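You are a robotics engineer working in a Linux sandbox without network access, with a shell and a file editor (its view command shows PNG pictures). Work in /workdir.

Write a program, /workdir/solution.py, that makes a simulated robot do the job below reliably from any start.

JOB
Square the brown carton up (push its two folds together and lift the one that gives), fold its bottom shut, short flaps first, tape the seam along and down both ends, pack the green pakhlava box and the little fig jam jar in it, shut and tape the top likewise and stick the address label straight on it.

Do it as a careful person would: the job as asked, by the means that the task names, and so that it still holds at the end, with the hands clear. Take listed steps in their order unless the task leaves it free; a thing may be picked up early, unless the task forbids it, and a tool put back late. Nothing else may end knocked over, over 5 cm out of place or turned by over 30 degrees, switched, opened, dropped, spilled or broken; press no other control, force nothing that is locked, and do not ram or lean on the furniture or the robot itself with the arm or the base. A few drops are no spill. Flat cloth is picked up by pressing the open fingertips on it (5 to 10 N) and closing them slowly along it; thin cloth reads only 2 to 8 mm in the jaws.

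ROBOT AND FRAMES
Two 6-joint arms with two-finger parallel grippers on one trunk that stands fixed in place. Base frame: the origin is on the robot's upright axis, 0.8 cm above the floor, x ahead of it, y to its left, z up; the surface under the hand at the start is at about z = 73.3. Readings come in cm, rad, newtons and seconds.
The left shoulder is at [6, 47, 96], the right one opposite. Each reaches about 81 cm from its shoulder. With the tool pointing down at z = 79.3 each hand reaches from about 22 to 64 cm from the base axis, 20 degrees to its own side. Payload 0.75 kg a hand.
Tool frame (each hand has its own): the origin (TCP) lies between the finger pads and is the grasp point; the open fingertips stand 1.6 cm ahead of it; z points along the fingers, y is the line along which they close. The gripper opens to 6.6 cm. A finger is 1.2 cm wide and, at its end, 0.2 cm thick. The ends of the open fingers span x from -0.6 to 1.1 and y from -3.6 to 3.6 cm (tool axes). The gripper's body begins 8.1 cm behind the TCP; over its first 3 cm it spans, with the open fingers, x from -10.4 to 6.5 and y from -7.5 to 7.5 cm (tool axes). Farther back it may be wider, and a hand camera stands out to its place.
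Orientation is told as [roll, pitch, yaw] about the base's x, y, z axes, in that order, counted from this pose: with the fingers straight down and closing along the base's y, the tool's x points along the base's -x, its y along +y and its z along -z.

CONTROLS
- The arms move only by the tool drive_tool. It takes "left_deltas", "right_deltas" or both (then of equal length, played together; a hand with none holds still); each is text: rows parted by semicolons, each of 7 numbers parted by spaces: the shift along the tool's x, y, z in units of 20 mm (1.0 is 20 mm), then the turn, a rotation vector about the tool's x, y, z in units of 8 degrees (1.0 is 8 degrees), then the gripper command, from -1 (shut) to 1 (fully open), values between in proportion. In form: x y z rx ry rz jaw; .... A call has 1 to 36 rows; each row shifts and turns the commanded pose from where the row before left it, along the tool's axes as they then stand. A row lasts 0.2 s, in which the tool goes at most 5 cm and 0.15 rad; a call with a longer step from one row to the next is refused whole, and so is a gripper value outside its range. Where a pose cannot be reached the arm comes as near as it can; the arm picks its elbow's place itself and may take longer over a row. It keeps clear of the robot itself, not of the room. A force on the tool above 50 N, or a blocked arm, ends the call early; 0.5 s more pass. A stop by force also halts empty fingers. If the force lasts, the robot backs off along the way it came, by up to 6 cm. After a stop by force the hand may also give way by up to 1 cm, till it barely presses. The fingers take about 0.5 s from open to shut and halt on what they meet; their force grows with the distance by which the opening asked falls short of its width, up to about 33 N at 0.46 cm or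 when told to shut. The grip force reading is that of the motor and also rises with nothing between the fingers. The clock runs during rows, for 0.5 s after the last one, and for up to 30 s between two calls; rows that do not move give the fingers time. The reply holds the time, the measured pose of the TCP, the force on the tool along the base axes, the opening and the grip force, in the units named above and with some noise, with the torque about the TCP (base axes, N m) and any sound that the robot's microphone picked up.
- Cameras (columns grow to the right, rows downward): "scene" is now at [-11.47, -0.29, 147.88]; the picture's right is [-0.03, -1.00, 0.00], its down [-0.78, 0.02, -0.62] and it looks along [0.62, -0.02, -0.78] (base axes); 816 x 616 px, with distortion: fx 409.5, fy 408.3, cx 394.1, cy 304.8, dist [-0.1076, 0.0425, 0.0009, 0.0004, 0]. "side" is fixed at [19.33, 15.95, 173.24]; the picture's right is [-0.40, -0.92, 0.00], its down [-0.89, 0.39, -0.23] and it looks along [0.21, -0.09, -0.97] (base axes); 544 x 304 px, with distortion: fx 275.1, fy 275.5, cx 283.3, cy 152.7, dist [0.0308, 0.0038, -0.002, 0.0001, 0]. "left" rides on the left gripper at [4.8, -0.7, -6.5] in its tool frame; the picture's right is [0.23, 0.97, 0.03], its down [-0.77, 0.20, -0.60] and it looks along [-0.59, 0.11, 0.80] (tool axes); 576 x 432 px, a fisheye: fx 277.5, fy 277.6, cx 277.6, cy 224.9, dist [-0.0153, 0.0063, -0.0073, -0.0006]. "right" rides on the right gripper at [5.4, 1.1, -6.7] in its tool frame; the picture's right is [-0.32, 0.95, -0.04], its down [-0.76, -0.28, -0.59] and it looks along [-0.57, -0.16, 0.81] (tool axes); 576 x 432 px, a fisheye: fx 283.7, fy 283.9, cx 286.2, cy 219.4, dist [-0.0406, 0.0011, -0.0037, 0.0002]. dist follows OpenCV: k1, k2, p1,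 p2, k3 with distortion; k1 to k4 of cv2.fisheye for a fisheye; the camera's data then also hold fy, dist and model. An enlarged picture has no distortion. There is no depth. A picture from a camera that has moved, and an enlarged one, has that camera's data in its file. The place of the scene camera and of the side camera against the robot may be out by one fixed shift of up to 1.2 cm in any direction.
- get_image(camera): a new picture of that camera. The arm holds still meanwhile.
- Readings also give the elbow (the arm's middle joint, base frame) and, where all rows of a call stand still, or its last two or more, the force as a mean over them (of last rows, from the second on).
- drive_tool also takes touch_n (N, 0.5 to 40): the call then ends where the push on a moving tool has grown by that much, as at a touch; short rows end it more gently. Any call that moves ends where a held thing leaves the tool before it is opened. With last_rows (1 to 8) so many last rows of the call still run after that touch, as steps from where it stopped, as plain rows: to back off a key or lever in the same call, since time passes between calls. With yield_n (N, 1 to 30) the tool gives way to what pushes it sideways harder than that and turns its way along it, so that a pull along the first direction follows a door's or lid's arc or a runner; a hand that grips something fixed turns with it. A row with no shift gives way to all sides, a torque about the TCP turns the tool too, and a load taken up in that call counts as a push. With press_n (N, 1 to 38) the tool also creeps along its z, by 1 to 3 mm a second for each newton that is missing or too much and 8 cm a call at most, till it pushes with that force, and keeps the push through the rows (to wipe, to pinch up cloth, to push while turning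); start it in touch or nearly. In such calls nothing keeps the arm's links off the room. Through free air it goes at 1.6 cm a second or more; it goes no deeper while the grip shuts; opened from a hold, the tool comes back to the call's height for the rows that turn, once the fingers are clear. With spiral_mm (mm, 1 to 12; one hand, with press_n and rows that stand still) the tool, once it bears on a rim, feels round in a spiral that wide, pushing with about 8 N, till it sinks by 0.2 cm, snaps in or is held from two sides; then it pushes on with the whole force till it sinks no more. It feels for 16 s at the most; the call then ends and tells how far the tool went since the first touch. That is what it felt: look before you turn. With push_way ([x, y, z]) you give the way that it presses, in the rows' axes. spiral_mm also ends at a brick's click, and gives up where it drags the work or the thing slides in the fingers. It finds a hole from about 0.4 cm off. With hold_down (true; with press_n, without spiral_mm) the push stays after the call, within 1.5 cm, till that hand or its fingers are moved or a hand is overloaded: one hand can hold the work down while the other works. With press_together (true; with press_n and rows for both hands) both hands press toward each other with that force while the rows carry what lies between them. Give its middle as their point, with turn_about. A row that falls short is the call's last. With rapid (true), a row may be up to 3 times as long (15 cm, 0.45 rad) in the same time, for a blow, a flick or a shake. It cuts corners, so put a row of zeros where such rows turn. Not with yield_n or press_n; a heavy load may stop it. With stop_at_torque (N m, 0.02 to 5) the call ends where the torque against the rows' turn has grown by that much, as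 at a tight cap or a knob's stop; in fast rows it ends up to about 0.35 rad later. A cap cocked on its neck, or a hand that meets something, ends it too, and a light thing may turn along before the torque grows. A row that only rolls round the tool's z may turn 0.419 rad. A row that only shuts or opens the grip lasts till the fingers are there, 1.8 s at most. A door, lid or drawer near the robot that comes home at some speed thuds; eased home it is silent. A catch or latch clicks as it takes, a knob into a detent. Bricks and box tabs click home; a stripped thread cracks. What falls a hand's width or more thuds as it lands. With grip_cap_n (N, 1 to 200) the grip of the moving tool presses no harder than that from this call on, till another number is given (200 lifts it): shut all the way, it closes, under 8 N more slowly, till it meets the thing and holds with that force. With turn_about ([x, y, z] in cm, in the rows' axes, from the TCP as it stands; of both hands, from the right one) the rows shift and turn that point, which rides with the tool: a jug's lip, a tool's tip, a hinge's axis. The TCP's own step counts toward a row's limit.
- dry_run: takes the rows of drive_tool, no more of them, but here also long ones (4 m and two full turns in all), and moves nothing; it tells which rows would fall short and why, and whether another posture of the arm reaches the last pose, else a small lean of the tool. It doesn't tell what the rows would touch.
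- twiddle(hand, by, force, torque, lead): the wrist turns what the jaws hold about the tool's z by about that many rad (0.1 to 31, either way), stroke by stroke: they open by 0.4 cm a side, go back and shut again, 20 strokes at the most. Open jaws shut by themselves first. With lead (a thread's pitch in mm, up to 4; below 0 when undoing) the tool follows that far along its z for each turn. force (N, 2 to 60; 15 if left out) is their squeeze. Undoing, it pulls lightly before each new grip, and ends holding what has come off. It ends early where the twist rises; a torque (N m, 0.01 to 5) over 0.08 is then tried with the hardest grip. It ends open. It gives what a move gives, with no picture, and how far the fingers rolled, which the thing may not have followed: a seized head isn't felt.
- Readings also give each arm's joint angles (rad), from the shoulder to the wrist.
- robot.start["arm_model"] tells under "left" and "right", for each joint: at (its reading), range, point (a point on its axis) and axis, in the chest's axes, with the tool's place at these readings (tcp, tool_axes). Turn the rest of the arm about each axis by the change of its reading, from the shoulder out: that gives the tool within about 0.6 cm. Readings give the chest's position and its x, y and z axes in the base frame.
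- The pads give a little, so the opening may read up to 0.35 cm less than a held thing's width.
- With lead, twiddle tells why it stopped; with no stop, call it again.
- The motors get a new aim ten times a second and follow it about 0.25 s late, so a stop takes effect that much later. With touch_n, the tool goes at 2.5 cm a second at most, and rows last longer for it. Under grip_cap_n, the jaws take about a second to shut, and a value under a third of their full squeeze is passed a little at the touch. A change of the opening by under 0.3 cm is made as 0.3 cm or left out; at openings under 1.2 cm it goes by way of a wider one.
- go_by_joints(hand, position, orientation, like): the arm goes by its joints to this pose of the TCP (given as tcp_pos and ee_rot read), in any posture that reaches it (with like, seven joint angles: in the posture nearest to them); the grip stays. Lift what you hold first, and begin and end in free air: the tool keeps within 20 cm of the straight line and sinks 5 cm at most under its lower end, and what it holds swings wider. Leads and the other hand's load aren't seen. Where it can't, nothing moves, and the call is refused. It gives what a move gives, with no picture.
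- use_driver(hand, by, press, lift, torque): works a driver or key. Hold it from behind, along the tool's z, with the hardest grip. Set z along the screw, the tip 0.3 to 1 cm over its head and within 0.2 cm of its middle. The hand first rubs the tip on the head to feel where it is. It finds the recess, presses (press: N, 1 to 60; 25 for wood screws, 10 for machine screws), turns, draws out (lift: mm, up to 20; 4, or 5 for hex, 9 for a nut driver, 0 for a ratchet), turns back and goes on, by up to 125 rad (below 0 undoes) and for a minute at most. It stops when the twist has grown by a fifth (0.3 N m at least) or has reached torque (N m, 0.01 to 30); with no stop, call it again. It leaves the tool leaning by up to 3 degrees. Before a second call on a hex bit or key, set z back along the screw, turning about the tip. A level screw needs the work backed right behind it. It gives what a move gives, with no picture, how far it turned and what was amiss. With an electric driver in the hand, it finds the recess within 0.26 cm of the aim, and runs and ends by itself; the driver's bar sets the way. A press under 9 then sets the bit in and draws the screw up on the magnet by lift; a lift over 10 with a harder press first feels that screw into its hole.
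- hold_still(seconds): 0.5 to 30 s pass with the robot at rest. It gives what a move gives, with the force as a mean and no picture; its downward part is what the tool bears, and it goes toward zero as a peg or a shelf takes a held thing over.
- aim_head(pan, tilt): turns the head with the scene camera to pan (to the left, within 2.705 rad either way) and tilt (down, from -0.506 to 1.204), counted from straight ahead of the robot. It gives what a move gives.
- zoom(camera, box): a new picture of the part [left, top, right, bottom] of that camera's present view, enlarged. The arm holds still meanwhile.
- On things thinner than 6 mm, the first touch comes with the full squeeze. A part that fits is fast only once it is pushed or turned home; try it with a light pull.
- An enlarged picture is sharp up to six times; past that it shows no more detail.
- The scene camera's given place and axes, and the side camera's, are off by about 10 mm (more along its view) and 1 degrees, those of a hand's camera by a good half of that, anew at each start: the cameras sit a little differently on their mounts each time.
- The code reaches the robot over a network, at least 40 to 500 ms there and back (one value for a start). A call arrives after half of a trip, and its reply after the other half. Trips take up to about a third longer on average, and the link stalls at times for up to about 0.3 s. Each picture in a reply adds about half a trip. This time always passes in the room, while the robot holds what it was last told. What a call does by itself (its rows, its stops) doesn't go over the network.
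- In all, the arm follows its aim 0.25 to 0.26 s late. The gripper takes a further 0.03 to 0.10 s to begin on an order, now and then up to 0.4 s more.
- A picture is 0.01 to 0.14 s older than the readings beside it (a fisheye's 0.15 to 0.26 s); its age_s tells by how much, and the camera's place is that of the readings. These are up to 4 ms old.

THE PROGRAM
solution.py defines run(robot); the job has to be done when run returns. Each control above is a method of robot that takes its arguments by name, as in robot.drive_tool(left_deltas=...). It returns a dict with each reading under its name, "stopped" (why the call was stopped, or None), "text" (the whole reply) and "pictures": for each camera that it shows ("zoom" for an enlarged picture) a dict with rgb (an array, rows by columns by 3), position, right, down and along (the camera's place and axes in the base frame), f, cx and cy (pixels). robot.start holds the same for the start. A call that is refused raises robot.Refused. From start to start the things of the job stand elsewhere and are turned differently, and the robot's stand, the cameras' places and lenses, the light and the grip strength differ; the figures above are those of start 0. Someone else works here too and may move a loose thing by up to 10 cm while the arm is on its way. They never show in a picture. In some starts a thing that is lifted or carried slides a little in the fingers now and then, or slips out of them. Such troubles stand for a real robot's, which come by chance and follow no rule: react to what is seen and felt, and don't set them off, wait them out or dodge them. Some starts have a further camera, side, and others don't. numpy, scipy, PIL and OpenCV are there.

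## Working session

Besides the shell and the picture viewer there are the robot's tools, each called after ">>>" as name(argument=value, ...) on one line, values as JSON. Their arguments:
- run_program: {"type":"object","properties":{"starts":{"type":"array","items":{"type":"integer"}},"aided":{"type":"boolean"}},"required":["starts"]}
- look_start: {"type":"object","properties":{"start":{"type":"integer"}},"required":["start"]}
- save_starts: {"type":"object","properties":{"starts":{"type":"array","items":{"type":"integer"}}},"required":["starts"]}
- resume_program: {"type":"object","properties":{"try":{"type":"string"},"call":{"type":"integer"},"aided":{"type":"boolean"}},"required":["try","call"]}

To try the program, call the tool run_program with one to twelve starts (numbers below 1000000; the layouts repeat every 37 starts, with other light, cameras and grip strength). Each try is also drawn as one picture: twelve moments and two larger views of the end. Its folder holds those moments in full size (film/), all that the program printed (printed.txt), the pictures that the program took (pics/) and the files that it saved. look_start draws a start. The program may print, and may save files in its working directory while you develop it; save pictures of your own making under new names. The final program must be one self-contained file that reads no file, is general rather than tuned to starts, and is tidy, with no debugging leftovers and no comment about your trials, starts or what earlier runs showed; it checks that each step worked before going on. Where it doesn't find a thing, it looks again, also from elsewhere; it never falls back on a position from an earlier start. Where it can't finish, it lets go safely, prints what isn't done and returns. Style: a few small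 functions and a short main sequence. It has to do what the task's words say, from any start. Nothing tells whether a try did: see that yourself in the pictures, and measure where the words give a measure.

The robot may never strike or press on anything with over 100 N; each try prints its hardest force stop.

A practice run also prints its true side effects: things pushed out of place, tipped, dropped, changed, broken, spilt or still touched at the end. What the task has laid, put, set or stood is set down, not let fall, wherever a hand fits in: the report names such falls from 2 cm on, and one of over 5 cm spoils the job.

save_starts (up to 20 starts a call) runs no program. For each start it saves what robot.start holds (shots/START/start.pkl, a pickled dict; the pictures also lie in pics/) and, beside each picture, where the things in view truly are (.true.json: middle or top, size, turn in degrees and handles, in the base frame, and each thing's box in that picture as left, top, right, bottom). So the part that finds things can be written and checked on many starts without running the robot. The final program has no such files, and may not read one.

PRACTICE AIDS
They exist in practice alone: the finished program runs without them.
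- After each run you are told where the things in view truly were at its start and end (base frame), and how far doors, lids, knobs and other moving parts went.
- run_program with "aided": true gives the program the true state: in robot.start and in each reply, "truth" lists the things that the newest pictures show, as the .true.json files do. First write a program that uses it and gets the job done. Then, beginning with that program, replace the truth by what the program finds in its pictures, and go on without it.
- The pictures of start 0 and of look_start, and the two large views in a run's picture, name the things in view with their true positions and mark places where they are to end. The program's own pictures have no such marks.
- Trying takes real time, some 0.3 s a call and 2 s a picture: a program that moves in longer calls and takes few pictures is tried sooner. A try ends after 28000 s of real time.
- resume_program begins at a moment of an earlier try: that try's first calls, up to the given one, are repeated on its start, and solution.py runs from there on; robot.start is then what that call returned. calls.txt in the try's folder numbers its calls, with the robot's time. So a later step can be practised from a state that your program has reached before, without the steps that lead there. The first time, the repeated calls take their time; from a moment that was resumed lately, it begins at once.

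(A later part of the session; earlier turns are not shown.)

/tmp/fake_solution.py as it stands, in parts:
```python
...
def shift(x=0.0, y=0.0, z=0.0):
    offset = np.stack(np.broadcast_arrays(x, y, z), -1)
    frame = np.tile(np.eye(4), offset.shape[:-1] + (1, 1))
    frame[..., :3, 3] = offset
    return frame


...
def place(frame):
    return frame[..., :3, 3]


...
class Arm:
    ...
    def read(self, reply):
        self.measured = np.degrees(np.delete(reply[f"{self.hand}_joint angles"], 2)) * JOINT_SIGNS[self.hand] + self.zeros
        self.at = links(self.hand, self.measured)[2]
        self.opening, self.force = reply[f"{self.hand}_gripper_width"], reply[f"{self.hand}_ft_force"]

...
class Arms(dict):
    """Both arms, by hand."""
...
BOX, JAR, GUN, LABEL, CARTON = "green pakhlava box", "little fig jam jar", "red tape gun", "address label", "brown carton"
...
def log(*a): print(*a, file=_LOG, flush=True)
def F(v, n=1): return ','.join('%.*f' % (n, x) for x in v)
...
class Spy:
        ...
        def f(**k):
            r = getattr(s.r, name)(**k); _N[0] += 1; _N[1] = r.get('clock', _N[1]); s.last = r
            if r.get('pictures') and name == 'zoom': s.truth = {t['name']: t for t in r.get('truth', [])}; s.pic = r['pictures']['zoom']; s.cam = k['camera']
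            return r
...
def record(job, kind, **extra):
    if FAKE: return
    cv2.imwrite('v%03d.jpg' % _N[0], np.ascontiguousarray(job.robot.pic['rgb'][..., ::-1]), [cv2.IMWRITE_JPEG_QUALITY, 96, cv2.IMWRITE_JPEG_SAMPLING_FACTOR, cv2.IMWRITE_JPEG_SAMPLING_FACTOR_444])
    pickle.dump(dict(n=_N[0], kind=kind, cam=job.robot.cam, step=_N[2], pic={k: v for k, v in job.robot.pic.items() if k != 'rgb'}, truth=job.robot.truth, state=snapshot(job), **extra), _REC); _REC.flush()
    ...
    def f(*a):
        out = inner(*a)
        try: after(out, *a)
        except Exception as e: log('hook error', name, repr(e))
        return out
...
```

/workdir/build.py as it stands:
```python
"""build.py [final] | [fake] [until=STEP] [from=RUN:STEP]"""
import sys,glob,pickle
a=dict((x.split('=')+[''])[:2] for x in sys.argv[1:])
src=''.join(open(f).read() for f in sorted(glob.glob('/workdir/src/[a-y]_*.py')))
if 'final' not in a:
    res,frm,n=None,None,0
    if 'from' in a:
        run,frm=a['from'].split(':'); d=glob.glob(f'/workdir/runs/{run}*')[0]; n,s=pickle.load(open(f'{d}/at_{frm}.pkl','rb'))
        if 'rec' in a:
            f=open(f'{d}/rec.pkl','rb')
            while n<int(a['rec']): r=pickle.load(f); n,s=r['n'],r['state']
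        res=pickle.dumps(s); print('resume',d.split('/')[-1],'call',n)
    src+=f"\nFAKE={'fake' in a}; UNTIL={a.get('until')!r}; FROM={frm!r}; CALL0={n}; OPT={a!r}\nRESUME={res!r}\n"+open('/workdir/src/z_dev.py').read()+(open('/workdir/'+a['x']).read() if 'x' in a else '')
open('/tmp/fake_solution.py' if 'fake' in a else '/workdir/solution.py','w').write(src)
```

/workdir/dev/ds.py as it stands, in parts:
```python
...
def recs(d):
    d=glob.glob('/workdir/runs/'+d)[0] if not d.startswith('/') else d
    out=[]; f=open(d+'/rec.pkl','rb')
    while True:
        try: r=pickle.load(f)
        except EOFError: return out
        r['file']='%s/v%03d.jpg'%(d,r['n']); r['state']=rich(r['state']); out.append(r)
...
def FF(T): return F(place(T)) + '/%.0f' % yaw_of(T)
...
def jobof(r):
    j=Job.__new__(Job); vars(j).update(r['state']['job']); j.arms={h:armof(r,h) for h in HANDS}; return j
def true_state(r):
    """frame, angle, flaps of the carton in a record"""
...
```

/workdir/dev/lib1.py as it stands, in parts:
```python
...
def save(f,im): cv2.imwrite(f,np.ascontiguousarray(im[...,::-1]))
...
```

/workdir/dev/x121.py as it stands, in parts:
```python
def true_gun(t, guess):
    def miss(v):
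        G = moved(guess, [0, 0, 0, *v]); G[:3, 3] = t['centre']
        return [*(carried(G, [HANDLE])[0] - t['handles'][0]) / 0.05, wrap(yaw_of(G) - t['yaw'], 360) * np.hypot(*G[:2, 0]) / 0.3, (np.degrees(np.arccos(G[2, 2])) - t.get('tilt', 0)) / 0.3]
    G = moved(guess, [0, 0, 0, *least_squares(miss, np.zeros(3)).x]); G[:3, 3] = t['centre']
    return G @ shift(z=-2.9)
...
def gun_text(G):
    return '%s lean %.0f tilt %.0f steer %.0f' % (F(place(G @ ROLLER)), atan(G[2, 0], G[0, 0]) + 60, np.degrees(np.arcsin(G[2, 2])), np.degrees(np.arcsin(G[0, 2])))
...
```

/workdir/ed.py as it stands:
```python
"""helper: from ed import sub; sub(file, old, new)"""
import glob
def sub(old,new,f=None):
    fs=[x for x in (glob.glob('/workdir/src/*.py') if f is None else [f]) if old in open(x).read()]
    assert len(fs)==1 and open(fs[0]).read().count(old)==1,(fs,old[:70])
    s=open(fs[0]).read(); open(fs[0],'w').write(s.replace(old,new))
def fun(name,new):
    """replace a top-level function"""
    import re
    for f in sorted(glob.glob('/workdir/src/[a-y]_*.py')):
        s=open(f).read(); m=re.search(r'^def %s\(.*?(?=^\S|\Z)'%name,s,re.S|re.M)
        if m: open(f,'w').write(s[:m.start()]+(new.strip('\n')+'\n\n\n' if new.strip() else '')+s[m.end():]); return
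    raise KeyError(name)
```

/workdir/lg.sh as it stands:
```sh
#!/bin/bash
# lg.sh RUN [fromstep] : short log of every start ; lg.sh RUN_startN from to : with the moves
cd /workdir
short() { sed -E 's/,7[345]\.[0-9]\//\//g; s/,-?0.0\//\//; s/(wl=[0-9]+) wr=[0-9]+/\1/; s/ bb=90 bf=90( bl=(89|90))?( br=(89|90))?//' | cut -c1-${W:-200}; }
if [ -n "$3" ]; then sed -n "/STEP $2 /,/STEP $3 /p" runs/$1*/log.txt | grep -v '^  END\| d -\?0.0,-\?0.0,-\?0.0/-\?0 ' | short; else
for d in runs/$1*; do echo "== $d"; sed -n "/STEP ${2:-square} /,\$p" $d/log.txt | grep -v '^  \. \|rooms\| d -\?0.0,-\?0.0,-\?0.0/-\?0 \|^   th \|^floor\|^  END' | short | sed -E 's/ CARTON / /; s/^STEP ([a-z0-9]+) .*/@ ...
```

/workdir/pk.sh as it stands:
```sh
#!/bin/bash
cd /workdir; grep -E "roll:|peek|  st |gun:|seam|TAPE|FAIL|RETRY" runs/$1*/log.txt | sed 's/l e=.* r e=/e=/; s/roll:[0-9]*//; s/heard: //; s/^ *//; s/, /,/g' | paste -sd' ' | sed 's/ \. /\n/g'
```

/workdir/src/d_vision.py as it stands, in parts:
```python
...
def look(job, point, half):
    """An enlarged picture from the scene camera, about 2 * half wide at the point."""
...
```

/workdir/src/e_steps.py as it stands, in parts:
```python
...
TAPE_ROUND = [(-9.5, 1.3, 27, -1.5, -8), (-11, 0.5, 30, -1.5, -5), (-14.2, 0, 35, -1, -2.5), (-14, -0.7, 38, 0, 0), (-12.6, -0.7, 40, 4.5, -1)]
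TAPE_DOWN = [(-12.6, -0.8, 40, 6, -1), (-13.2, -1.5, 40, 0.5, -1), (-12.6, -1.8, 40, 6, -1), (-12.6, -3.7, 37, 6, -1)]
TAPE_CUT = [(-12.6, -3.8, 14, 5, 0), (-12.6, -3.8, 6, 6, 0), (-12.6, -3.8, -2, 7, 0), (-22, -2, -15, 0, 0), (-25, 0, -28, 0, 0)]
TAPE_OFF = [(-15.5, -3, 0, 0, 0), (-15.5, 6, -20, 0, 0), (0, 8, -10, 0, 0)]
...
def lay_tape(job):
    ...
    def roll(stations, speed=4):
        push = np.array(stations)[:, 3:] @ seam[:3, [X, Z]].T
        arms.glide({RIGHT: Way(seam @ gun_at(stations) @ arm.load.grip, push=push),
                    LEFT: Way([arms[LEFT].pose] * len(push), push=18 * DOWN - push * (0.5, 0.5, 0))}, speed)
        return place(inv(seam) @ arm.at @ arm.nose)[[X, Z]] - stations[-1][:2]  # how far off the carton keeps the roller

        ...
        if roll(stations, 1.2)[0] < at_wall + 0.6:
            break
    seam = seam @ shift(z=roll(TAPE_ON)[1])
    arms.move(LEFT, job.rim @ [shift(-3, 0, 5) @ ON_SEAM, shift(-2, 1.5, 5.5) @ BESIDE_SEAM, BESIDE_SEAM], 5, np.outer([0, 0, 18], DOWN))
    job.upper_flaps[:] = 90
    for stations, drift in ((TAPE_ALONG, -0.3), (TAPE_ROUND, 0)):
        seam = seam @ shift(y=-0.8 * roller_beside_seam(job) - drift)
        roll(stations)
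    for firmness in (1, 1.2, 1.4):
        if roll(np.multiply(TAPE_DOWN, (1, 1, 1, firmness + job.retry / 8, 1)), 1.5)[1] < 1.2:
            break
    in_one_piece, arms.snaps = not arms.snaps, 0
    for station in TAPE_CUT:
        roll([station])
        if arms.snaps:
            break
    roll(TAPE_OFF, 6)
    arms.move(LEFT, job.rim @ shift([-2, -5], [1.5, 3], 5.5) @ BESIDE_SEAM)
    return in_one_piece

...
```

```bash
cd /workdir && W=170 ./lg.sh 134_start71 btape t2 | grep -v "travel:\|rise:\|settle" | head -90
```

```text
STEP btape 167 t=402
  168 SEE carton s q1.13 40.3,-12.2/-52 d -0.0,-0.1/-0 v 90 err 0.6,0.5/1.1 bb=48 bf=48 bl=86 br=86 wl=89
  . 173 grip_gun:1411 r e=-0.0,-0.1,0.2 r0 F=-4,1,4 w5.5
  . 174 grip:439 r e=0.1,-0.0,0.2 r0 F=-3,0,2 w2.2
  gun: grip -2.4,-1.8,1.5 dip 40 true 0.2,0.2,0.6
  gun: grip -3.5,-1.8,1.2 dip 39 true -0.3,0.2,0.6
  . 184 lay_tape:1538 l e=-0.3,0.4,-0.2 r2 F=-2,1,30 w6.5
  . 185 roll:1525 l e=-0.4,0.4,-0.2 r1 F=-2,-1,29 w6.5 r e=-0.3,0.1,-0.3 r1 F=10,-0,-5 w2.2 heard: rip
    roller 12.2,-0.3,-4.4 q 22,5,92,16,48,-22
  . 186 roll:1525 l e=-0.3,0.4,-0.2 r1 F=-5,6,27 w6.5 r e=-0.6,1.0,0.1 r2 F=4,-3,-8 w2.3 heard: rip, rip
    roller 10.7,-0.2,-1.0 q 23,5,85,15,54,-18
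  . 187 roll:1525 l e=-0.3,0.4,-0.2 r1 F=-1,-1,27 w6.5 r e=-1.2,1.0,-0.5 r3 F=8,4,6 w2.2 heard: rip, rip
    roller 7.9,-0.5,1.0 q 32,2,84,2,56,-6
  . 188 roll:1525 l e=-0.3,0.4,-0.2 r1 F=-2,-1,27 w6.5 r e=-0.5,0.2,-0.3 r2 F=-3,-6,-2 w2.2 heard: rip, rip
    roller 2.7,-0.4,1.0 q 51,3,83,-23,59,15
  . 189 lay_tape:1547 l e=-0.1,0.7,-0.6 r1 F=-10,12,19 w5.2
  . 191 roll:1525 l e=-0.1,0.5,-0.6 r1 F=-10,13,19 w5.2 r e=-0.8,0.8,-0.6 r3 F=-0,-12,-2 w2.3 heard: rip, rip, rip, rip
    roller -9.6,0.5,-0.3 q 87,40,51,-64,90,29
  . 193 roll:1525 l e=-0.0,0.4,-0.6 r2 F=-0,1,19 w5.2 r e=0.2,-0.1,0.6 r2 F=-2,-1,-1 w2.2 heard: rip, rip
    roller -12.7,0.0,-0.7 q 95,49,49,-75,93,29
  . 194 roll:1525 l e=-0.1,0.3,-0.6 r2 F=4,-2,17 w5.2 r e=-1.3,0.4,1.3 r4 F=-6,11,7 w2.2
    roller -13.4,-0.3,-1.9 q 96,50,50,-74,92,27
  . 195 roll:1525 l e=-0.1,0.2,-0.5 r2 F=6,-5,16 w5.2 r e=-1.1,0.2,1.5 r4 F=-5,-1,6 w2.2
    roller -13.0,-0.4,-1.7 q 95,50,50,-74,93,27
  . 196 roll:1525 l e=-0.1,0.2,-0.6 r3 F=9,-9,16 w5.2 r e=-1.0,0.2,1.0 r5 F=-9,11,6 w2.2
    roller -12.8,-0.4,-1.9 q 95,50,50,-75,93,27
  . 197 roll:1525 l e=-0.3,0.2,-0.6 r3 F=-0,-2,16 w5.2 r e=-0.4,-0.1,2.5 r2 F=-3,13,6 w2.2
    roller -12.6,0.3,-1.4 q 87,38,50,-58,88,31
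  . 198 roll:1525 l e=-0.3,0.2,-0.6 r3 F=7,-8,14 w5.2 r e=-0.6,-0.4,2.7 r3 F=-5,15,11 w2.2
    roller -12.5,-0.0,-1.3 q 84,33,53,-53,85,32
  . 199 roll:1525 l e=-0.2,0.3,-0.6 r3 F=5,-4,16 w5.2 r e=-0.3,-0.6,3.1 r3 F=-5,15,15 w2.2
    roller -11.9,0.2,-0.9 q 80,25,61,-47,79,34
  . 200 roll:1525 l e=-0.1,0.2,-0.6 r2 F=4,-2,18 w5.2 r e=-0.4,0.1,0.2 r1 F=1,8,-5 w2.2 heard: snap
    roller -22.9,-0.1,-2.2 q 81,30,51,-36,78,40
  . 201 roll:1525 l e=-0.2,0.2,-0.6 r2 F=4,-3,17 w5.2 r e=-0.1,-0.1,-0.4 r1 F=8,12,4 w2.2
    roller -0.4,-0.1,7.3 q 61,10,63,-30,76,16
  . 202 lay_tape:1561 l e=-0.3,0.1,-0.2 r0 F=9,-7,-2 w5.0
  . 205 set_down:1488 r e=-0.2,-0.3,0.1 r0 F=-1,-0,6 w2.2
  . 206 grip:439 r e=-0.2,-0.3,0.0 r0 F=-1,-1,2 w5.0
  208 SEE gun s q1.23 41.0,-50.1/10 d -0.5,0.2/0 v 100,100 err 0.8,0.8/1.0 
  210 SEE carton s q1.28 39.9,-11.5/-52 d -0.7,0.1/0 v 90 err 0.5,0.4/1.0 wl=90
  TAPE -10 0.28 7,-13,-45 True
  TAPE 10 0.26 5,-17,-49 True
  TAPE -11 0.22 14,7,7 True
  TAPE -11 -0.03 -3,-3,-3 False
RETRY the tape does not run down both ends
  216 SEE carton s q1.28 39.8,-11.5/-52 d -0.1,-0.0/-0 v 90 err 0.5,0.5/0.9 wl=90
  217 SEE gun s q0.84 40.8,-49.0/18 d -0.0,1.1/8 v 100,100 err 0.6,1.9/8.6 
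  217 SEE gun s q0.89 42.0,-53.8/14 d 0.4,-3.9/4 v 100,100 err 1.8,-2.9/4.8 
  . 221 grip_gun:1411 r e=-0.0,-0.0,0.1 r0 F=-3,2,4 w5.5
  . 222 grip:439 r e=0.1,-0.0,0.0 r1 F=-3,2,2 w2.2
  227 SEE carton s q1.13 39.9,-11.5/-52 d 0.0,0.1/-1 v 90 err 0.6,0.4/0.6 wl=90
  gun: grip -2.5,-1.8,1.5 dip 42 true 0.3,0.2,0.8
  gun: grip -3.4,-1.8,1.1 dip 40 true -0.3,0.0,0.6
  . 232 lay_tape:1538 l e=-0.4,0.8,-0.2 r2 F=-4,4,29 w6.6
  . 233 roll:1525 l e=-0.5,0.9,-0.2 r2 F=-8,11,29 w6.6 r e=-0.3,-0.1,-0.2 r0 F=14,0,-2 w2.2
    roller 12.5,-0.4,-4.3 q 23,4,93,15,46,-21
  . 234 roll:1525 l e=-0.5,0.9,-0.2 r2 F=-8,13,27 w6.6 r e=-0.8,1.0,-0.1 r2 F=6,-3,-10 w2.3 heard: rip, rip
    roller 10.8,-0.3,-1.2 q 24,4,87,14,52,-17
  . 235 roll:1525 l e=-0.5,0.8,-0.2 r2 F=-4,8,24 w6.6 r e=-1.1,0.9,-0.4 r3 F=7,3,7 w2.2 heard: rip, rip
    roller 8.1,-0.5,1.0 q 33,1,85,2,54,-4
  . 236 roll:1525 l e=-0.4,0.8,-0.2 r2 F=-2,2,26 w6.6 r e=-0.5,0.2,-0.3 r2 F=-3,-6,-0 w2.2 heard: rip, rip
    roller 2.9,-0.4,1.0 q 52,4,83,-24,58,17
  . 237 lay_tape:1547 l e=-0.1,0.7,-0.5 r1 F=-9,13,21 w5.2
  . 239 roll:1525 l e=-0.1,0.5,-0.6 r1 F=-6,10,20 w5.2 r e=-0.7,0.8,-0.6 r3 F=-1,-11,-3 w2.3 heard: rip, rip, rip, rip
    roller -9.3,0.6,-0.1 q 87,41,49,-64,89,29
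  . 241 roll:1525 l e=-0.1,0.5,-0.6 r2 F=0,-0,17 w5.2 r e=0.1,-0.0,0.5 r2 F=-3,6,0 w2.2 heard: rip, rip
    roller -12.6,0.1,-0.7 q 95,49,50,-76,92,29
  . 242 roll:1525 l e=-0.0,0.4,-0.5 r2 F=2,-2,15 w5.2 r e=-1.3,0.3,1.4 r4 F=-7,12,8 w2.2
    roller -13.0,-0.4,-1.6 q 96,50,50,-75,91,27
  . 243 roll:1525 l e=-0.2,0.4,-0.6 r2 F=4,-4,18 w5.2 r e=0.7,-0.8,0.1 r3 F=-4,-9,-2 w2.3 heard: rip
    roller -11.4,-0.5,-3.8 q 93,50,50,-73,92,32
  . 244 roll:1525 l e=-0.2,0.4,-0.6 r2 F=2,-2,18 w5.2 r e=1.3,-0.9,0.5 r2 F=1,20,-3 w2.4
    roller -10.9,0.2,-3.4 q 85,40,50,-58,87,33
  . 245 roll:1525 l e=-0.2,0.4,-0.6 r2 F=2,-2,17 w5.2 r e=0.7,-0.9,-0.2 r2 F=-0,22,-1 w2.4 heard: snap
    roller -11.1,-0.3,-4.0 q 82,37,51,-52,85,33
  . 246 roll:1525 l e=-0.2,0.4,-0.6 r2 F=-1,1,16 w5.2 r e=0.1,-0.1,-0.1 r1 F=6,12,2 w2.2
    roller -0.0,0.1,7.6 q 61,11,62,-31,76,16
  . 247 lay_tape:1561 l e=-0.4,0.4,-0.1 r0 F=9,-8,-2 w5.0
  . 250 set_down:1488 r e=-0.1,-0.2,0.1 r0 F=0,-0,3 w2.2
  . 251 grip:439 r e=-0.2,-0.3,0.0 r1 F=-1,-0,2 w5.0
  253 SEE gun s q1.23 41.4,-49.9/10 d -0.1,0.3/0 v 100,100 err 0.8,0.9/1.4 
  255 SEE carton s q1.27 39.8,-11.1/-53 d -0.4,0.1/-0 v 90 err 0.5,0.4/1.2 wl=90
  TAPE -10 0.28 8,-13,-44 True
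  TAPE 10 0.26 5,-16,-49 True
  TAPE -11 0.23 16,9,12 True
  TAPE -11 0.25 19,14,17 True
  TAPE 11 0.24 7,-10,-26 True
  TAPE 11 0.25 7,-11,-31 True
STEP t2 258 t=675
```

```bash
cd /workdir && cat dev/x121.py; cat > /tmp/e.py <<'E'
from ed import *
sub("""    for firmness in (1, 1.2, 1.4):
        if roll(np.multiply(TAPE_DOWN, (1, 1, 1, firmness + job.retry / 8, 1)), 1.5)[1] < 1.2:
            break
""","""    for stations in (TAPE_BACK + TAPE_DOWN[0], *TAPE_DOWN[1:]):
        if roll(np.multiply(stations, (1, 1, 1, 1 + job.retry / 6, 1)), 1.5)[1] < 1.2:
            break
""")
sub("""TAPE_DOWN = [(-12.6, -0.8, 40, 6, -1), (-13.2, -1.5, 40, 0.5, -1), (-12.6, -1.8, 40, 6, -1), (-12.6, -3.7, 37, 6, -1)]
""","""TAPE_BACK = [(-12.6, -0.8, 40, 6, -1)]
TAPE_DOWN = [[(-13.2, z, 40, 0.5, -1), (-12.6, z - 0.3, 40, 6, -1), (-12.6, -3.7, 37, 6, -1)] for z in (-1.5, -2, -2.5)]
""")
E
PYTHONPATH=. python3 /tmp/e.py; cat > dev/x134.py <<'E'

_call2 = Arms.call
def spy(self, control, **k):
    _call2(self, control, **k)
    a = self[RIGHT]
    if any(f.name == 'roll' for f in traceback.extract_stack()) and -16 < place(inv(JOB.rim) @ a.at @ a.nose)[0] < -10.5:
        look(JOB, place(JOB.rim @ shift(-15, 0, 0)), 14); record(JOB, 'peek')
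        t = JOB.robot.truth.get(GUN); log('    peek', _N[0], t and {k: t[k] for k in t if k in ('centre', 'yaw', 'tilt')}, 'read', F(place(a.at @ inv(a.load.grip) @ shift(z=2.9))), 'axis', F((inv(JOB.rim) @ a.at @ a.nose)[:3, 2], 2))
Arms.call = spy
E
python3 build.py from=133_start71:btape until=t2 x=dev/x134.py
```

```text
def true_gun(t, guess):
    def miss(v):
        G = moved(guess, [0, 0, 0, *v]); G[:3, 3] = t['centre']
        return [*(carried(G, [HANDLE])[0] - t['handles'][0]) / 0.05, wrap(yaw_of(G) - t['yaw'], 360) * np.hypot(*G[:2, 0]) / 0.3, (np.degrees(np.arccos(G[2, 2])) - t.get('tilt', 0)) / 0.3]
    G = moved(guess, [0, 0, 0, *least_squares(miss, np.zeros(3)).x]); G[:3, 3] = t['centre']
    return G @ shift(z=-2.9)
HANDLE = (-9.35, -1.75, 0)
def gun_text(G):
    return '%s lean %.0f tilt %.0f steer %.0f' % (F(place(G @ ROLLER)), atan(G[2, 0], G[0, 0]) + 60, np.degrees(np.arcsin(G[2, 2])), np.degrees(np.arcsin(G[0, 2])))
def peek(job):
    arm = job.arms[RIGHT]
    look(job, place(arm.at @ arm.nose), 17); record(job, 'peek')
    t, c = job.robot.truth.get(GUN), job.robot.truth.get(CARTON)
    G = arm.at @ inv(arm.load.grip)
    if t and c:
        C = true_carton(job); C[2, 3] = c['centre'][2] + 5.0
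        if job.stance == BOTTOM_UP: C[2, 3] = c['centre'][2] + 5.1
        log('     peek', _N[0], 'TRUE', gun_text(inv(C) @ true_gun(t, G)), ' READ', gun_text(inv(job.rim) @ G), ' carton', FF(inv(job.rim) @ C), c.get('tilt'))

_glide = Arms.glide
def glide(self, ways, speed=8):
    _glide(self, ways, speed)
    import sys
    f = sys._getframe(1)
    if f.f_code.co_name == 'roll' and f.f_locals['stations'][-1][2] in (-32, -15, 25, 40, 39) and len(f.f_locals['stations']) + (f.f_locals['stations'][-1][0] > 0) > 1: peek(JOB)
Arms.glide = glide
wrapped('roller_beside_seam', lambda out, job: log('  BESIDE %.1f' % out))
resume 133_start71 call 166
```

>>> resume_program(try="133_start71", call=166, aided=true)

```text
start 71: the program ran to its end; ended at 670 s after 103 calls; force stops 0; side effects: none; picture: runs/135_start71/film.png
truly, at the start (base frame, cm): brown carton middle [35.5, -7.9, 74.4], turned -97.0 degrees; green pakhlava box middle [35.0, 26.2, 75.8], turned 33.0 degrees; brown carton inside top [31.0, -7.4, 82.1], turned -97.0 degrees; little fig jam jar middle [33.4, 16.2, 76.9], turned -70.0 degrees; address label middle [51.8, 18.0, 81.8], turned -90.0 degrees; brown carton left wall middle [35.9, -4.4, 75.1], turned to 2.0 degrees (shut 90.0, open 0.0); brown carton left bottom flap middle [27.4, -3.4, 75.1], turned to 0.0 degrees (shut 90.0, open 0.0); brown carton front bottom flap middle [26.6, -6.9, 74.4], turned to 0.0 degrees (shut 90.0, open 0.0); brown carton left top flap middle [44.3, -5.4, 75.1], turned to 0.0 degrees (shut 90.0, open 0.0); brown carton back wall middle [33.8, -22.8, 75.3], turned to 178.0 degrees (shut 90.0, open 0.0); brown carton front top flap middle [44.3, -8.9, 74.4], turned to 0.0 degrees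 (shut 90.0, open 0.0); brown carton back bottom flap middle [24.9, -21.8, 75.3], turned to 0.0 degrees (shut 90.0, open 0.0); brown carton back top flap middle [42.6, -23.8, 75.3], turned to 0.0 degrees (shut 90.0, open 0.0); label feeder middle [54.4, 18.0, 78.0], turned -90.0 degrees
truly, at the end (base frame, cm): brown carton middle [33.1, -16.2, 86.9], turned -54.0 degrees; green pakhlava box middle [35.0, 26.2, 75.8], turned 33.0 degrees; brown carton inside top [39.3, -11.7, 91.4], turned -54.0 degrees; little fig jam jar middle [33.4, 16.2, 76.9], turned -70.0 degrees; address label middle [51.8, 18.0, 81.8], turned -90.0 degrees; brown carton right wall middle [45.9, -20.7, 86.9], turned to 90.0 degrees (shut 90.0, open 0.0); brown carton right bottom flap middle [43.7, -17.6, 91.6], turned to 90.0 degrees (shut 90.0, open 0.0); brown carton right top flap middle [45.9, -20.7, 78.4], turned to 0.0 degrees (shut 90.0, open 0.0); brown carton front bottom flap middle [36.2, -14.0, 91.9], turned to 90.3 degrees (shut 90.0, open 0.0); brown carton back bottom flap middle [42.4, -9.4, 91.9], turned to 90.3 degrees (shut 90.0, open 0.0); brown carton back wall middle [45.5, -7.1, 86.9], turned to 90.0 degrees (shut 90.0, open 0.0); brown carton front top flap middle [33.2, -16.2, 78.0], turned to 0.9 degrees (shut 90.0, open 0.0); red tape gun middle [40.8, -50.7, 77.1], turned 9.0 degrees; brown carton left bottom flap middle [35.0, -5.7, 91.6], turned to 90.0 degrees (shut 90.0, open 0.0); brown carton back top flap middle [45.6, -7.1, 78.0], turned to -0.7 degrees (shut 90.0, open 0.0); brown carton left wall middle [32.7, -2.6, 86.9], turned to 90.0 degrees (shut 90.0, open 0.0)
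truly, parts that move: brown carton left wall turns from 90 (shut) to 0 (open) degrees: 2 at the start, 2 to 90.1 on the way, 90 at the end; brown carton left bottom flap turns from 90 (shut) to 0 (open) degrees: 0 at the start, 0 to 90 on the way, 90 at the end; brown carton front bottom flap turns from 90 (shut) to 0 (open) degrees: 0 at the start, 0 to 90.3 on the way, 90.3 at the end; brown carton left top flap turns from 90 (shut) to 0 (open) degrees: 0 at the start, 0 to 0 on the way, 0 at the end; brown carton back wall turns from 90 (shut) to 0 (open) degrees: 178 at the start, 89.9 to 178 on the way, 90 at the end; brown carton front top flap turns from 90 (shut) to 0 (open) degrees: 0 at the start, 0 to 3 on the way, 0.9 at the end; brown carton back bottom flap turns from 90 (shut) to 0 (open) degrees: 0 at the start, 0 to 90.3 on the way, 90.3 at the end; brown carton back top flap turns from 90 (shut) to 0 (open) degrees: 0 at the start, -2.5 to 0.9 on the way, -0.7 at the end
```

```bash
cd /workdir && grep -A2 " roll:\|RETRY\|TAPE" runs/135_start71/log.txt | grep -B1 -A1 "roller -1\|RETRY\|False" | sed 's/l e=.* r e=/r e=/' | cut -c1-190; ls runs/135_start71/v19* runs/135_start71/v20*
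```

```text
  . 193 roll:1526 r e=0.2,-0.1,0.7 r2 F=-2,2,-1 w2.2 heard: rip, rip
    roller -12.8,0.1,-0.6 q 95,49,49,-75,93,29
    peek 194 {'centre': [23.7, 4.7, 101.9], 'yaw': -42.0, 'tilt': 95} read 23.8,4.8,101.7 axis 0.16,-0.98,-0.10
  . 195 roll:1526 r e=-1.4,0.4,1.0 r5 F=-6,-1,6 w2.2
    roller -13.4,-0.3,-1.9 q 96,50,50,-74,92,27
    peek 196 {'centre': [22.9, 5.3, 100.6], 'yaw': -41.0, 'tilt': 92} read 23.0,5.3,100.1 axis 0.19,-0.98,-0.04
  . 197 roll:1526 r e=-1.2,0.4,1.3 r4 F=-6,14,2 w2.2
    roller -13.3,-0.2,-1.8 q 95,50,50,-74,92,27
    peek 198 {'centre': [23.1, 5.2, 100.8], 'yaw': -42.0, 'tilt': 93} read 23.2,5.2,100.3 axis 0.19,-0.98,-0.05
  . 199 roll:1526 r e=-1.0,0.2,1.6 r3 F=-6,9,1 w2.2
    roller -13.2,-0.2,-1.7 q 95,50,49,-74,92,28
    peek 200 {'centre': [23.3, 5.1, 101.0], 'yaw': -42.0, 'tilt': 93} read 23.4,5.1,100.5 axis 0.18,-0.98,-0.06
  . 201 roll:1526 r e=-0.5,0.1,2.7 r3 F=-3,19,9 w2.2
    roller -12.8,0.5,-1.1 q 87,38,50,-59,87,31
    peek 202 {'centre': [27.9, 2.5, 105.1], 'yaw': -50.0, 'tilt': 91} read 28.0,2.6,104.6 axis 0.06,-1.00,-0.05
  . 203 roll:1526 r e=-0.8,-0.2,2.9 r3 F=-4,16,11 w2.2
    roller -12.7,0.2,-0.9 q 84,34,52,-53,85,31
    peek 204 {'centre': [29.2, 1.1, 105.9], 'yaw': -53.0, 'tilt': 90} read 29.3,1.3,105.4 axis 0.03,-1.00,-0.03
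  . 205 roll:1526 r e=-0.2,-0.6,3.3 r3 F=-4,14,16 w2.2
    roller -12.0,0.5,-0.6 q 80,25,61,-47,78,34
    peek 206 {'centre': [30.9, -0.8, 106.7], 'yaw': -53.0, 'tilt': 90} read 31.1,-0.7,106.3 axis 0.03,-1.00,-0.04
--
  TAPE -11 0.27 17,7,4 True
  TAPE -11 0.01 1,0,0 False
RETRY the tape does not run down both ends
  . 221 rise:1086 l e=-0.1,0.4,-0.2 r0 F=2,-0,-4 w5.0
--
  . 248 roll:1526 r e=0.3,-0.1,0.5 r2 F=-3,-2,-1 w2.2 heard: rip, rip
    roller -12.5,0.0,-0.7 q 95,49,50,-76,92,29
    peek 249 {'centre': [23.6, 5.1, 101.8], 'yaw': -42.0, 'tilt': 95} read 23.5,5.1,101.6 axis 0.17,-0.98,-0.10
  . 250 roll:1526 r e=0.4,-0.6,-0.1 r2 F=-3,4,-0 w2.3 heard: rip
    roller -11.9,-0.5,-4.0 q 94,50,50,-73,92,32
    peek 251 {'centre': [24.2, 4.5, 98.8], 'yaw': -46.0, 'tilt': 94} read 24.2,4.6,98.8 axis 0.13,-0.99,-0.07
  . 252 roll:1526 r e=1.1,-0.7,0.3 r2 F=1,17,-4 w2.3
    roller -11.2,0.1,-3.5 q 86,40,50,-58,87,33
    peek 253 {'centre': [28.9, 2.1, 102.2], 'yaw': -54.0, 'tilt': 91} read 29.0,2.1,102.2 axis 0.01,-1.00,-0.03
  . 254 roll:1526 r e=0.5,-0.8,0.1 r2 F=-0,21,-1 w2.3 heard: snap
    roller -11.3,-0.4,-3.7 q 83,37,51,-52,85,33
    peek 255 {'centre': [30.1, 1.2, 102.7], 'yaw': -56.0, 'tilt': 89} read 30.1,1.2,102.7 axis -0.01,-1.00,0.02
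runs/135_start71/v194.jpg
runs/135_start71/v196.jpg
runs/135_start71/v198.jpg
runs/135_start71/v200.jpg
runs/135_start71/v202.jpg
runs/135_start71/v204.jpg
runs/135_start71/v206.jpg
```

```bash
cd /workdir && python3 - <<'E'
from PIL import Image
fs=['v194','v196','v200','v204','v249','v251']
ims=[Image.open(f'/workdir/runs/135_start71/{f}.jpg').crop((200,60,816,560)) for f in fs]
w,h=520,422
m=Image.new('RGB',(3*w,2*h))
for k,i in enumerate(ims): m.paste(i.resize((w,h),Image.LANCZOS).point(lambda v:min(255,int(255*(v/255)**.75))),((k%3)*w,(k//3)*h))
m.save('/workdir/m.png')
E
```

```text
(no output)
```

View /workdir/m.png

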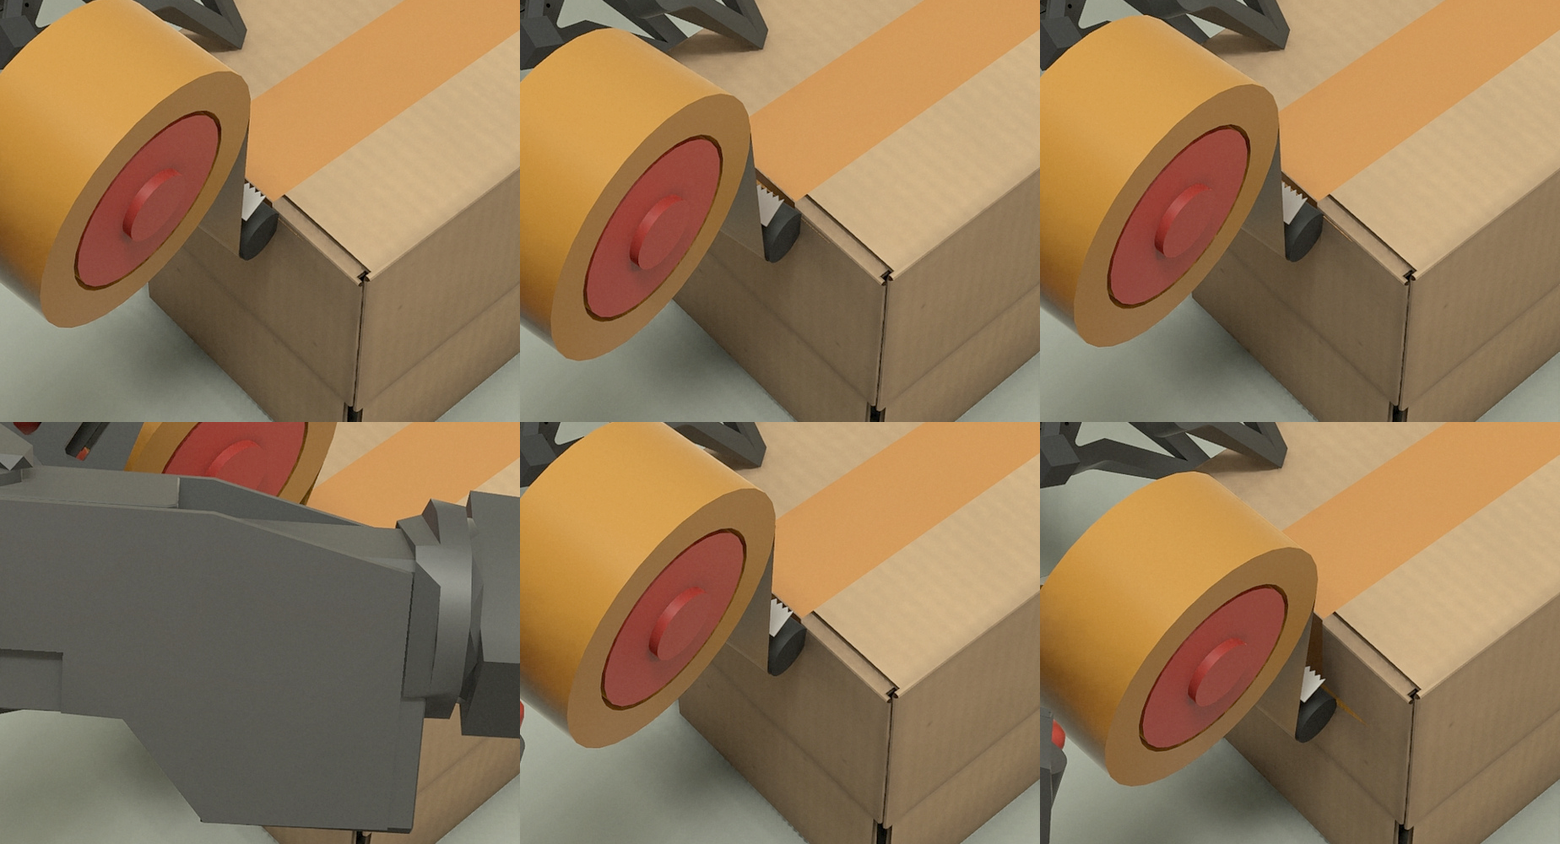

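```bash
cd /workdir && cat > dev/pk2.py <<'E'
import sys; sys.path.insert(0,'dev')
from ds import *
from scipy.optimize import least_squares
src=open('dev/x121.py').read(); exec(src[:src.index('def peek')])
for r in recs(sys.argv[1]):
    if r['kind']!='peek': continue
    j=jobof(r); arm=j.arms[RIGHT]; t,c=r['truth'].get(GUN),r['truth'].get(CARTON); G=arm.at@inv(arm.load.grip)
    if not(t and c): print(r['n'],list(r['truth'])); continue
    r['table']=j.table; C=true_state(r)[0]; C[2,3]=c['centre'][2]+5.1
    print(r['n'],'TRUE',gun_text(inv(C)@true_gun(t,G)),' READ',gun_text(inv(j.rim)@G),' carton',FF(inv(j.rim)@C),c.get('tilt'))
E
python3 dev/pk2.py 135_start71
```

```text
194 TRUE -12.8,-0.3,-0.7 lean 34 tilt -5 steer 9  READ -12.8,0.1,-0.6 lean 36 tilt -6 steer 9  carton -0.2,-0.5,-0.1/-2 90
196 TRUE -12.8,-0.3,-0.9 lean 40 tilt -2 steer 11  READ -13.4,-0.3,-1.9 lean 38 tilt -3 steer 11  carton -0.3,-0.5,-0.1/-1 90
198 TRUE -12.8,-0.2,-1.0 lean 39 tilt -3 steer 10  READ -13.3,-0.2,-1.8 lean 37 tilt -3 steer 11  carton -0.2,-0.6,-0.1/-1 90
200 TRUE -12.9,-0.3,-1.0 lean 38 tilt -3 steer 9  READ -13.2,-0.2,-1.7 lean 37 tilt -3 steer 10  carton -0.2,-0.5,-0.1/-1 90
202 TRUE -12.6,-0.1,-0.5 lean 15 tilt -1 steer 2  READ -12.8,0.5,-1.1 lean 15 tilt -3 steer 4  carton -0.2,-0.5,-0.1/-1 90
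204 TRUE -12.6,-0.0,-0.4 lean 7 tilt 0 steer 0  READ -12.7,0.2,-0.9 lean 8 tilt -2 steer 2  carton -0.1,-0.8,-0.1/-1 90
206 TRUE -12.6,0.0,-0.2 lean -3 tilt 0 steer 1  READ -12.0,0.5,-0.6 lean -0 tilt -2 steer 2  carton -0.2,-0.7,-0.1/-1 90
249 TRUE -12.8,-0.2,-0.6 lean 35 tilt -5 steer 10  READ -12.5,0.0,-0.7 lean 36 tilt -6 steer 10  carton 0.2,-0.6,-0.1/-2 90
251 TRUE -12.8,-1.1,-4.7 lean 30 tilt -4 steer 5  READ -11.9,-0.5,-4.0 lean 34 tilt -4 steer 7  carton 0.2,-0.6,-0.1/-2 90
253 TRUE -13.1,-0.3,-4.1 lean 8 tilt -1 steer -1  READ -11.2,0.1,-3.5 lean 14 tilt -2 steer 0  carton 0.2,-0.6,-0.1/-2 90
255 TRUE -13.1,-0.2,-4.0 lean 2 tilt 1 steer 0  READ -11.3,-0.4,-3.7 lean 8 tilt 1 steer -1  carton 0.2,-0.6,-0.1/-2 90
```

```bash
cd /workdir && cat > /tmp/e.py <<'E'
from ed import *
sub("""TAPE_DOWN = [[(-13.2, z, 40, 0.5, -1), (-12.6, z - 0.3, 40, 6, -1), (-12.6, -3.7, 37, 6, -1)] for z in (-1.5, -2, -2.5)]
""","""TAPE_DOWN = [[(x, z, 40, 0.5, -1), (-12.6, z - 0.3, 40, 6, -1), (-12.6, -3.7, 37, 6, -1)]
             for x, z in ((-13.3, -1.5), (-14.6, -1.4), (-15, -2))]  # each with a wider hop over the end wall's upper edge
""")
E
PYTHONPATH=. python3 /tmp/e.py; python3 build.py from=133_start71:btape until=t2 x=dev/x134.py
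```

```text
resume 133_start71 call 166
```

>>> resume_program(try="133_start71", call=166, aided=true)

```text
start 71: the program ran to its end; ended at 532 s after 48 calls; force stops 0; side effects: none; picture: runs/136_start71/film.png
truly, at the start (base frame, cm): brown carton middle [35.5, -7.9, 74.4], turned -97.0 degrees; green pakhlava box middle [35.0, 26.2, 75.8], turned 33.0 degrees; brown carton inside top [31.0, -7.4, 82.1], turned -97.0 degrees; little fig jam jar middle [33.4, 16.2, 76.9], turned -70.0 degrees; address label middle [51.8, 18.0, 81.8], turned -90.0 degrees; brown carton left wall middle [35.9, -4.4, 75.1], turned to 2.0 degrees (shut 90.0, open 0.0); brown carton left bottom flap middle [27.4, -3.4, 75.1], turned to 0.0 degrees (shut 90.0, open 0.0); brown carton front bottom flap middle [26.6, -6.9, 74.4], turned to 0.0 degrees (shut 90.0, open 0.0); brown carton left top flap middle [44.3, -5.4, 75.1], turned to 0.0 degrees (shut 90.0, open 0.0); brown carton back wall middle [33.8, -22.8, 75.3], turned to 178.0 degrees (shut 90.0, open 0.0); brown carton front top flap middle [44.3, -8.9, 74.4], turned to 0.0 degrees (shut 90.0, open 0.0); brown carton back bottom flap middle [24.9, -21.8, 75.3], turned to 0.0 degrees (shut 90.0, open 0.0); brown carton back top flap middle [42.6, -23.8, 75.3], turned to 0.0 degrees (shut 90.0, open 0.0); label feeder middle [54.4, 18.0, 78.0], turned -90.0 degrees
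truly, at the end (base frame, cm): brown carton middle [33.3, -16.6, 86.9], turned -53.0 degrees; green pakhlava box middle [35.0, 26.2, 75.8], turned 33.0 degrees; brown carton inside top [39.4, -12.0, 91.4], turned -53.0 degrees; little fig jam jar middle [33.4, 16.2, 76.9], turned -70.0 degrees; address label middle [51.8, 18.0, 81.8], turned -90.0 degrees; brown carton right wall middle [46.2, -20.8, 86.9], turned to 90.0 degrees (shut 90.0, open 0.0); brown carton right bottom flap middle [43.9, -17.8, 91.6], turned to 90.0 degrees (shut 90.0, open 0.0); brown carton right top flap middle [46.2, -20.8, 78.4], turned to 0.0 degrees (shut 90.0, open 0.0); brown carton front bottom flap middle [36.4, -14.3, 91.9], turned to 90.3 degrees (shut 90.0, open 0.0); brown carton back bottom flap middle [42.5, -9.6, 91.9], turned to 90.3 degrees (shut 90.0, open 0.0); brown carton back wall middle [45.5, -7.3, 86.9], turned to 90.0 degrees (shut 90.0, open 0.0); brown carton front top flap middle [33.4, -16.6, 78.0], turned to 0.9 degrees (shut 90.0, open 0.0); red tape gun middle [41.1, -50.6, 77.1], turned 9.0 degrees; brown carton left bottom flap middle [35.0, -6.1, 91.6], turned to 90.0 degrees (shut 90.0, open 0.0); brown carton back top flap middle [45.5, -7.3, 78.0], turned to -0.4 degrees (shut 90.0, open 0.0); brown carton left wall middle [32.6, -3.0, 86.9], turned to 90.0 degrees (shut 90.0, open 0.0)
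truly, parts that move: brown carton left wall turns from 90 (shut) to 0 (open) degrees: 2 at the start, 2 to 90 on the way, 90 at the end; brown carton left bottom flap turns from 90 (shut) to 0 (open) degrees: 0 at the start, 0 to 90 on the way, 90 at the end; brown carton front bottom flap turns from 90 (shut) to 0 (open) degrees: 0 at the start, 0 to 90.3 on the way, 90.3 at the end; brown carton left top flap turns from 90 (shut) to 0 (open) degrees: 0 at the start, 0 to 0 on the way, 0 at the end; brown carton back wall turns from 90 (shut) to 0 (open) degrees: 178 at the start, 90 to 178 on the way, 90 at the end; brown carton front top flap turns from 90 (shut) to 0 (open) degrees: 0 at the start, 0 to 2.1 on the way, 0.9 at the end; brown carton back bottom flap turns from 90 (shut) to 0 (open) degrees: 0 at the start, 0 to 90.3 on the way, 90.3 at the end; brown carton back top flap turns from 90 (shut) to 0 (open) degrees: 0 at the start, -0.6 to 0.6 on the way, -0.4 at the end
```

```bash
cd /workdir && python3 dev/pk2.py 136_start71; grep "RETRY\|TAPE\|DONE" runs/136_start71/log.txt
```

```text
194 TRUE -12.8,0.0,-0.6 lean 35 tilt -5 steer 10  READ -12.8,0.1,-0.5 lean 37 tilt -6 steer 9  carton -0.2,-0.5,-0.1/-1 90
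196 TRUE -12.8,0.1,-0.9 lean 39 tilt -3 steer 10  READ -13.3,-0.3,-1.8 lean 38 tilt -3 steer 11  carton -0.3,-0.5,-0.1/0 90
198 TRUE -12.7,-0.4,-4.3 lean 31 tilt -4 steer 4  READ -12.3,-0.3,-3.9 lean 34 tilt -4 steer 7  carton -0.3,-0.5,-0.1/0 90
200 TRUE -12.7,-0.0,-4.1 lean 9 tilt 0 steer -2  READ -11.7,-0.0,-3.8 lean 14 tilt -1 steer 0  carton -0.3,-0.5,-0.1/0 90
  TAPE -10 0.27 7,-13,-44 True
  TAPE 10 0.26 5,-17,-49 True
  TAPE -11 0.27 17,8,6 True
  TAPE -11 0.28 20,11,11 True
  TAPE 11 0.25 8,-9,-26 True
  TAPE 11 0.26 7,-11,-31 True
DONE 213 t=531
```

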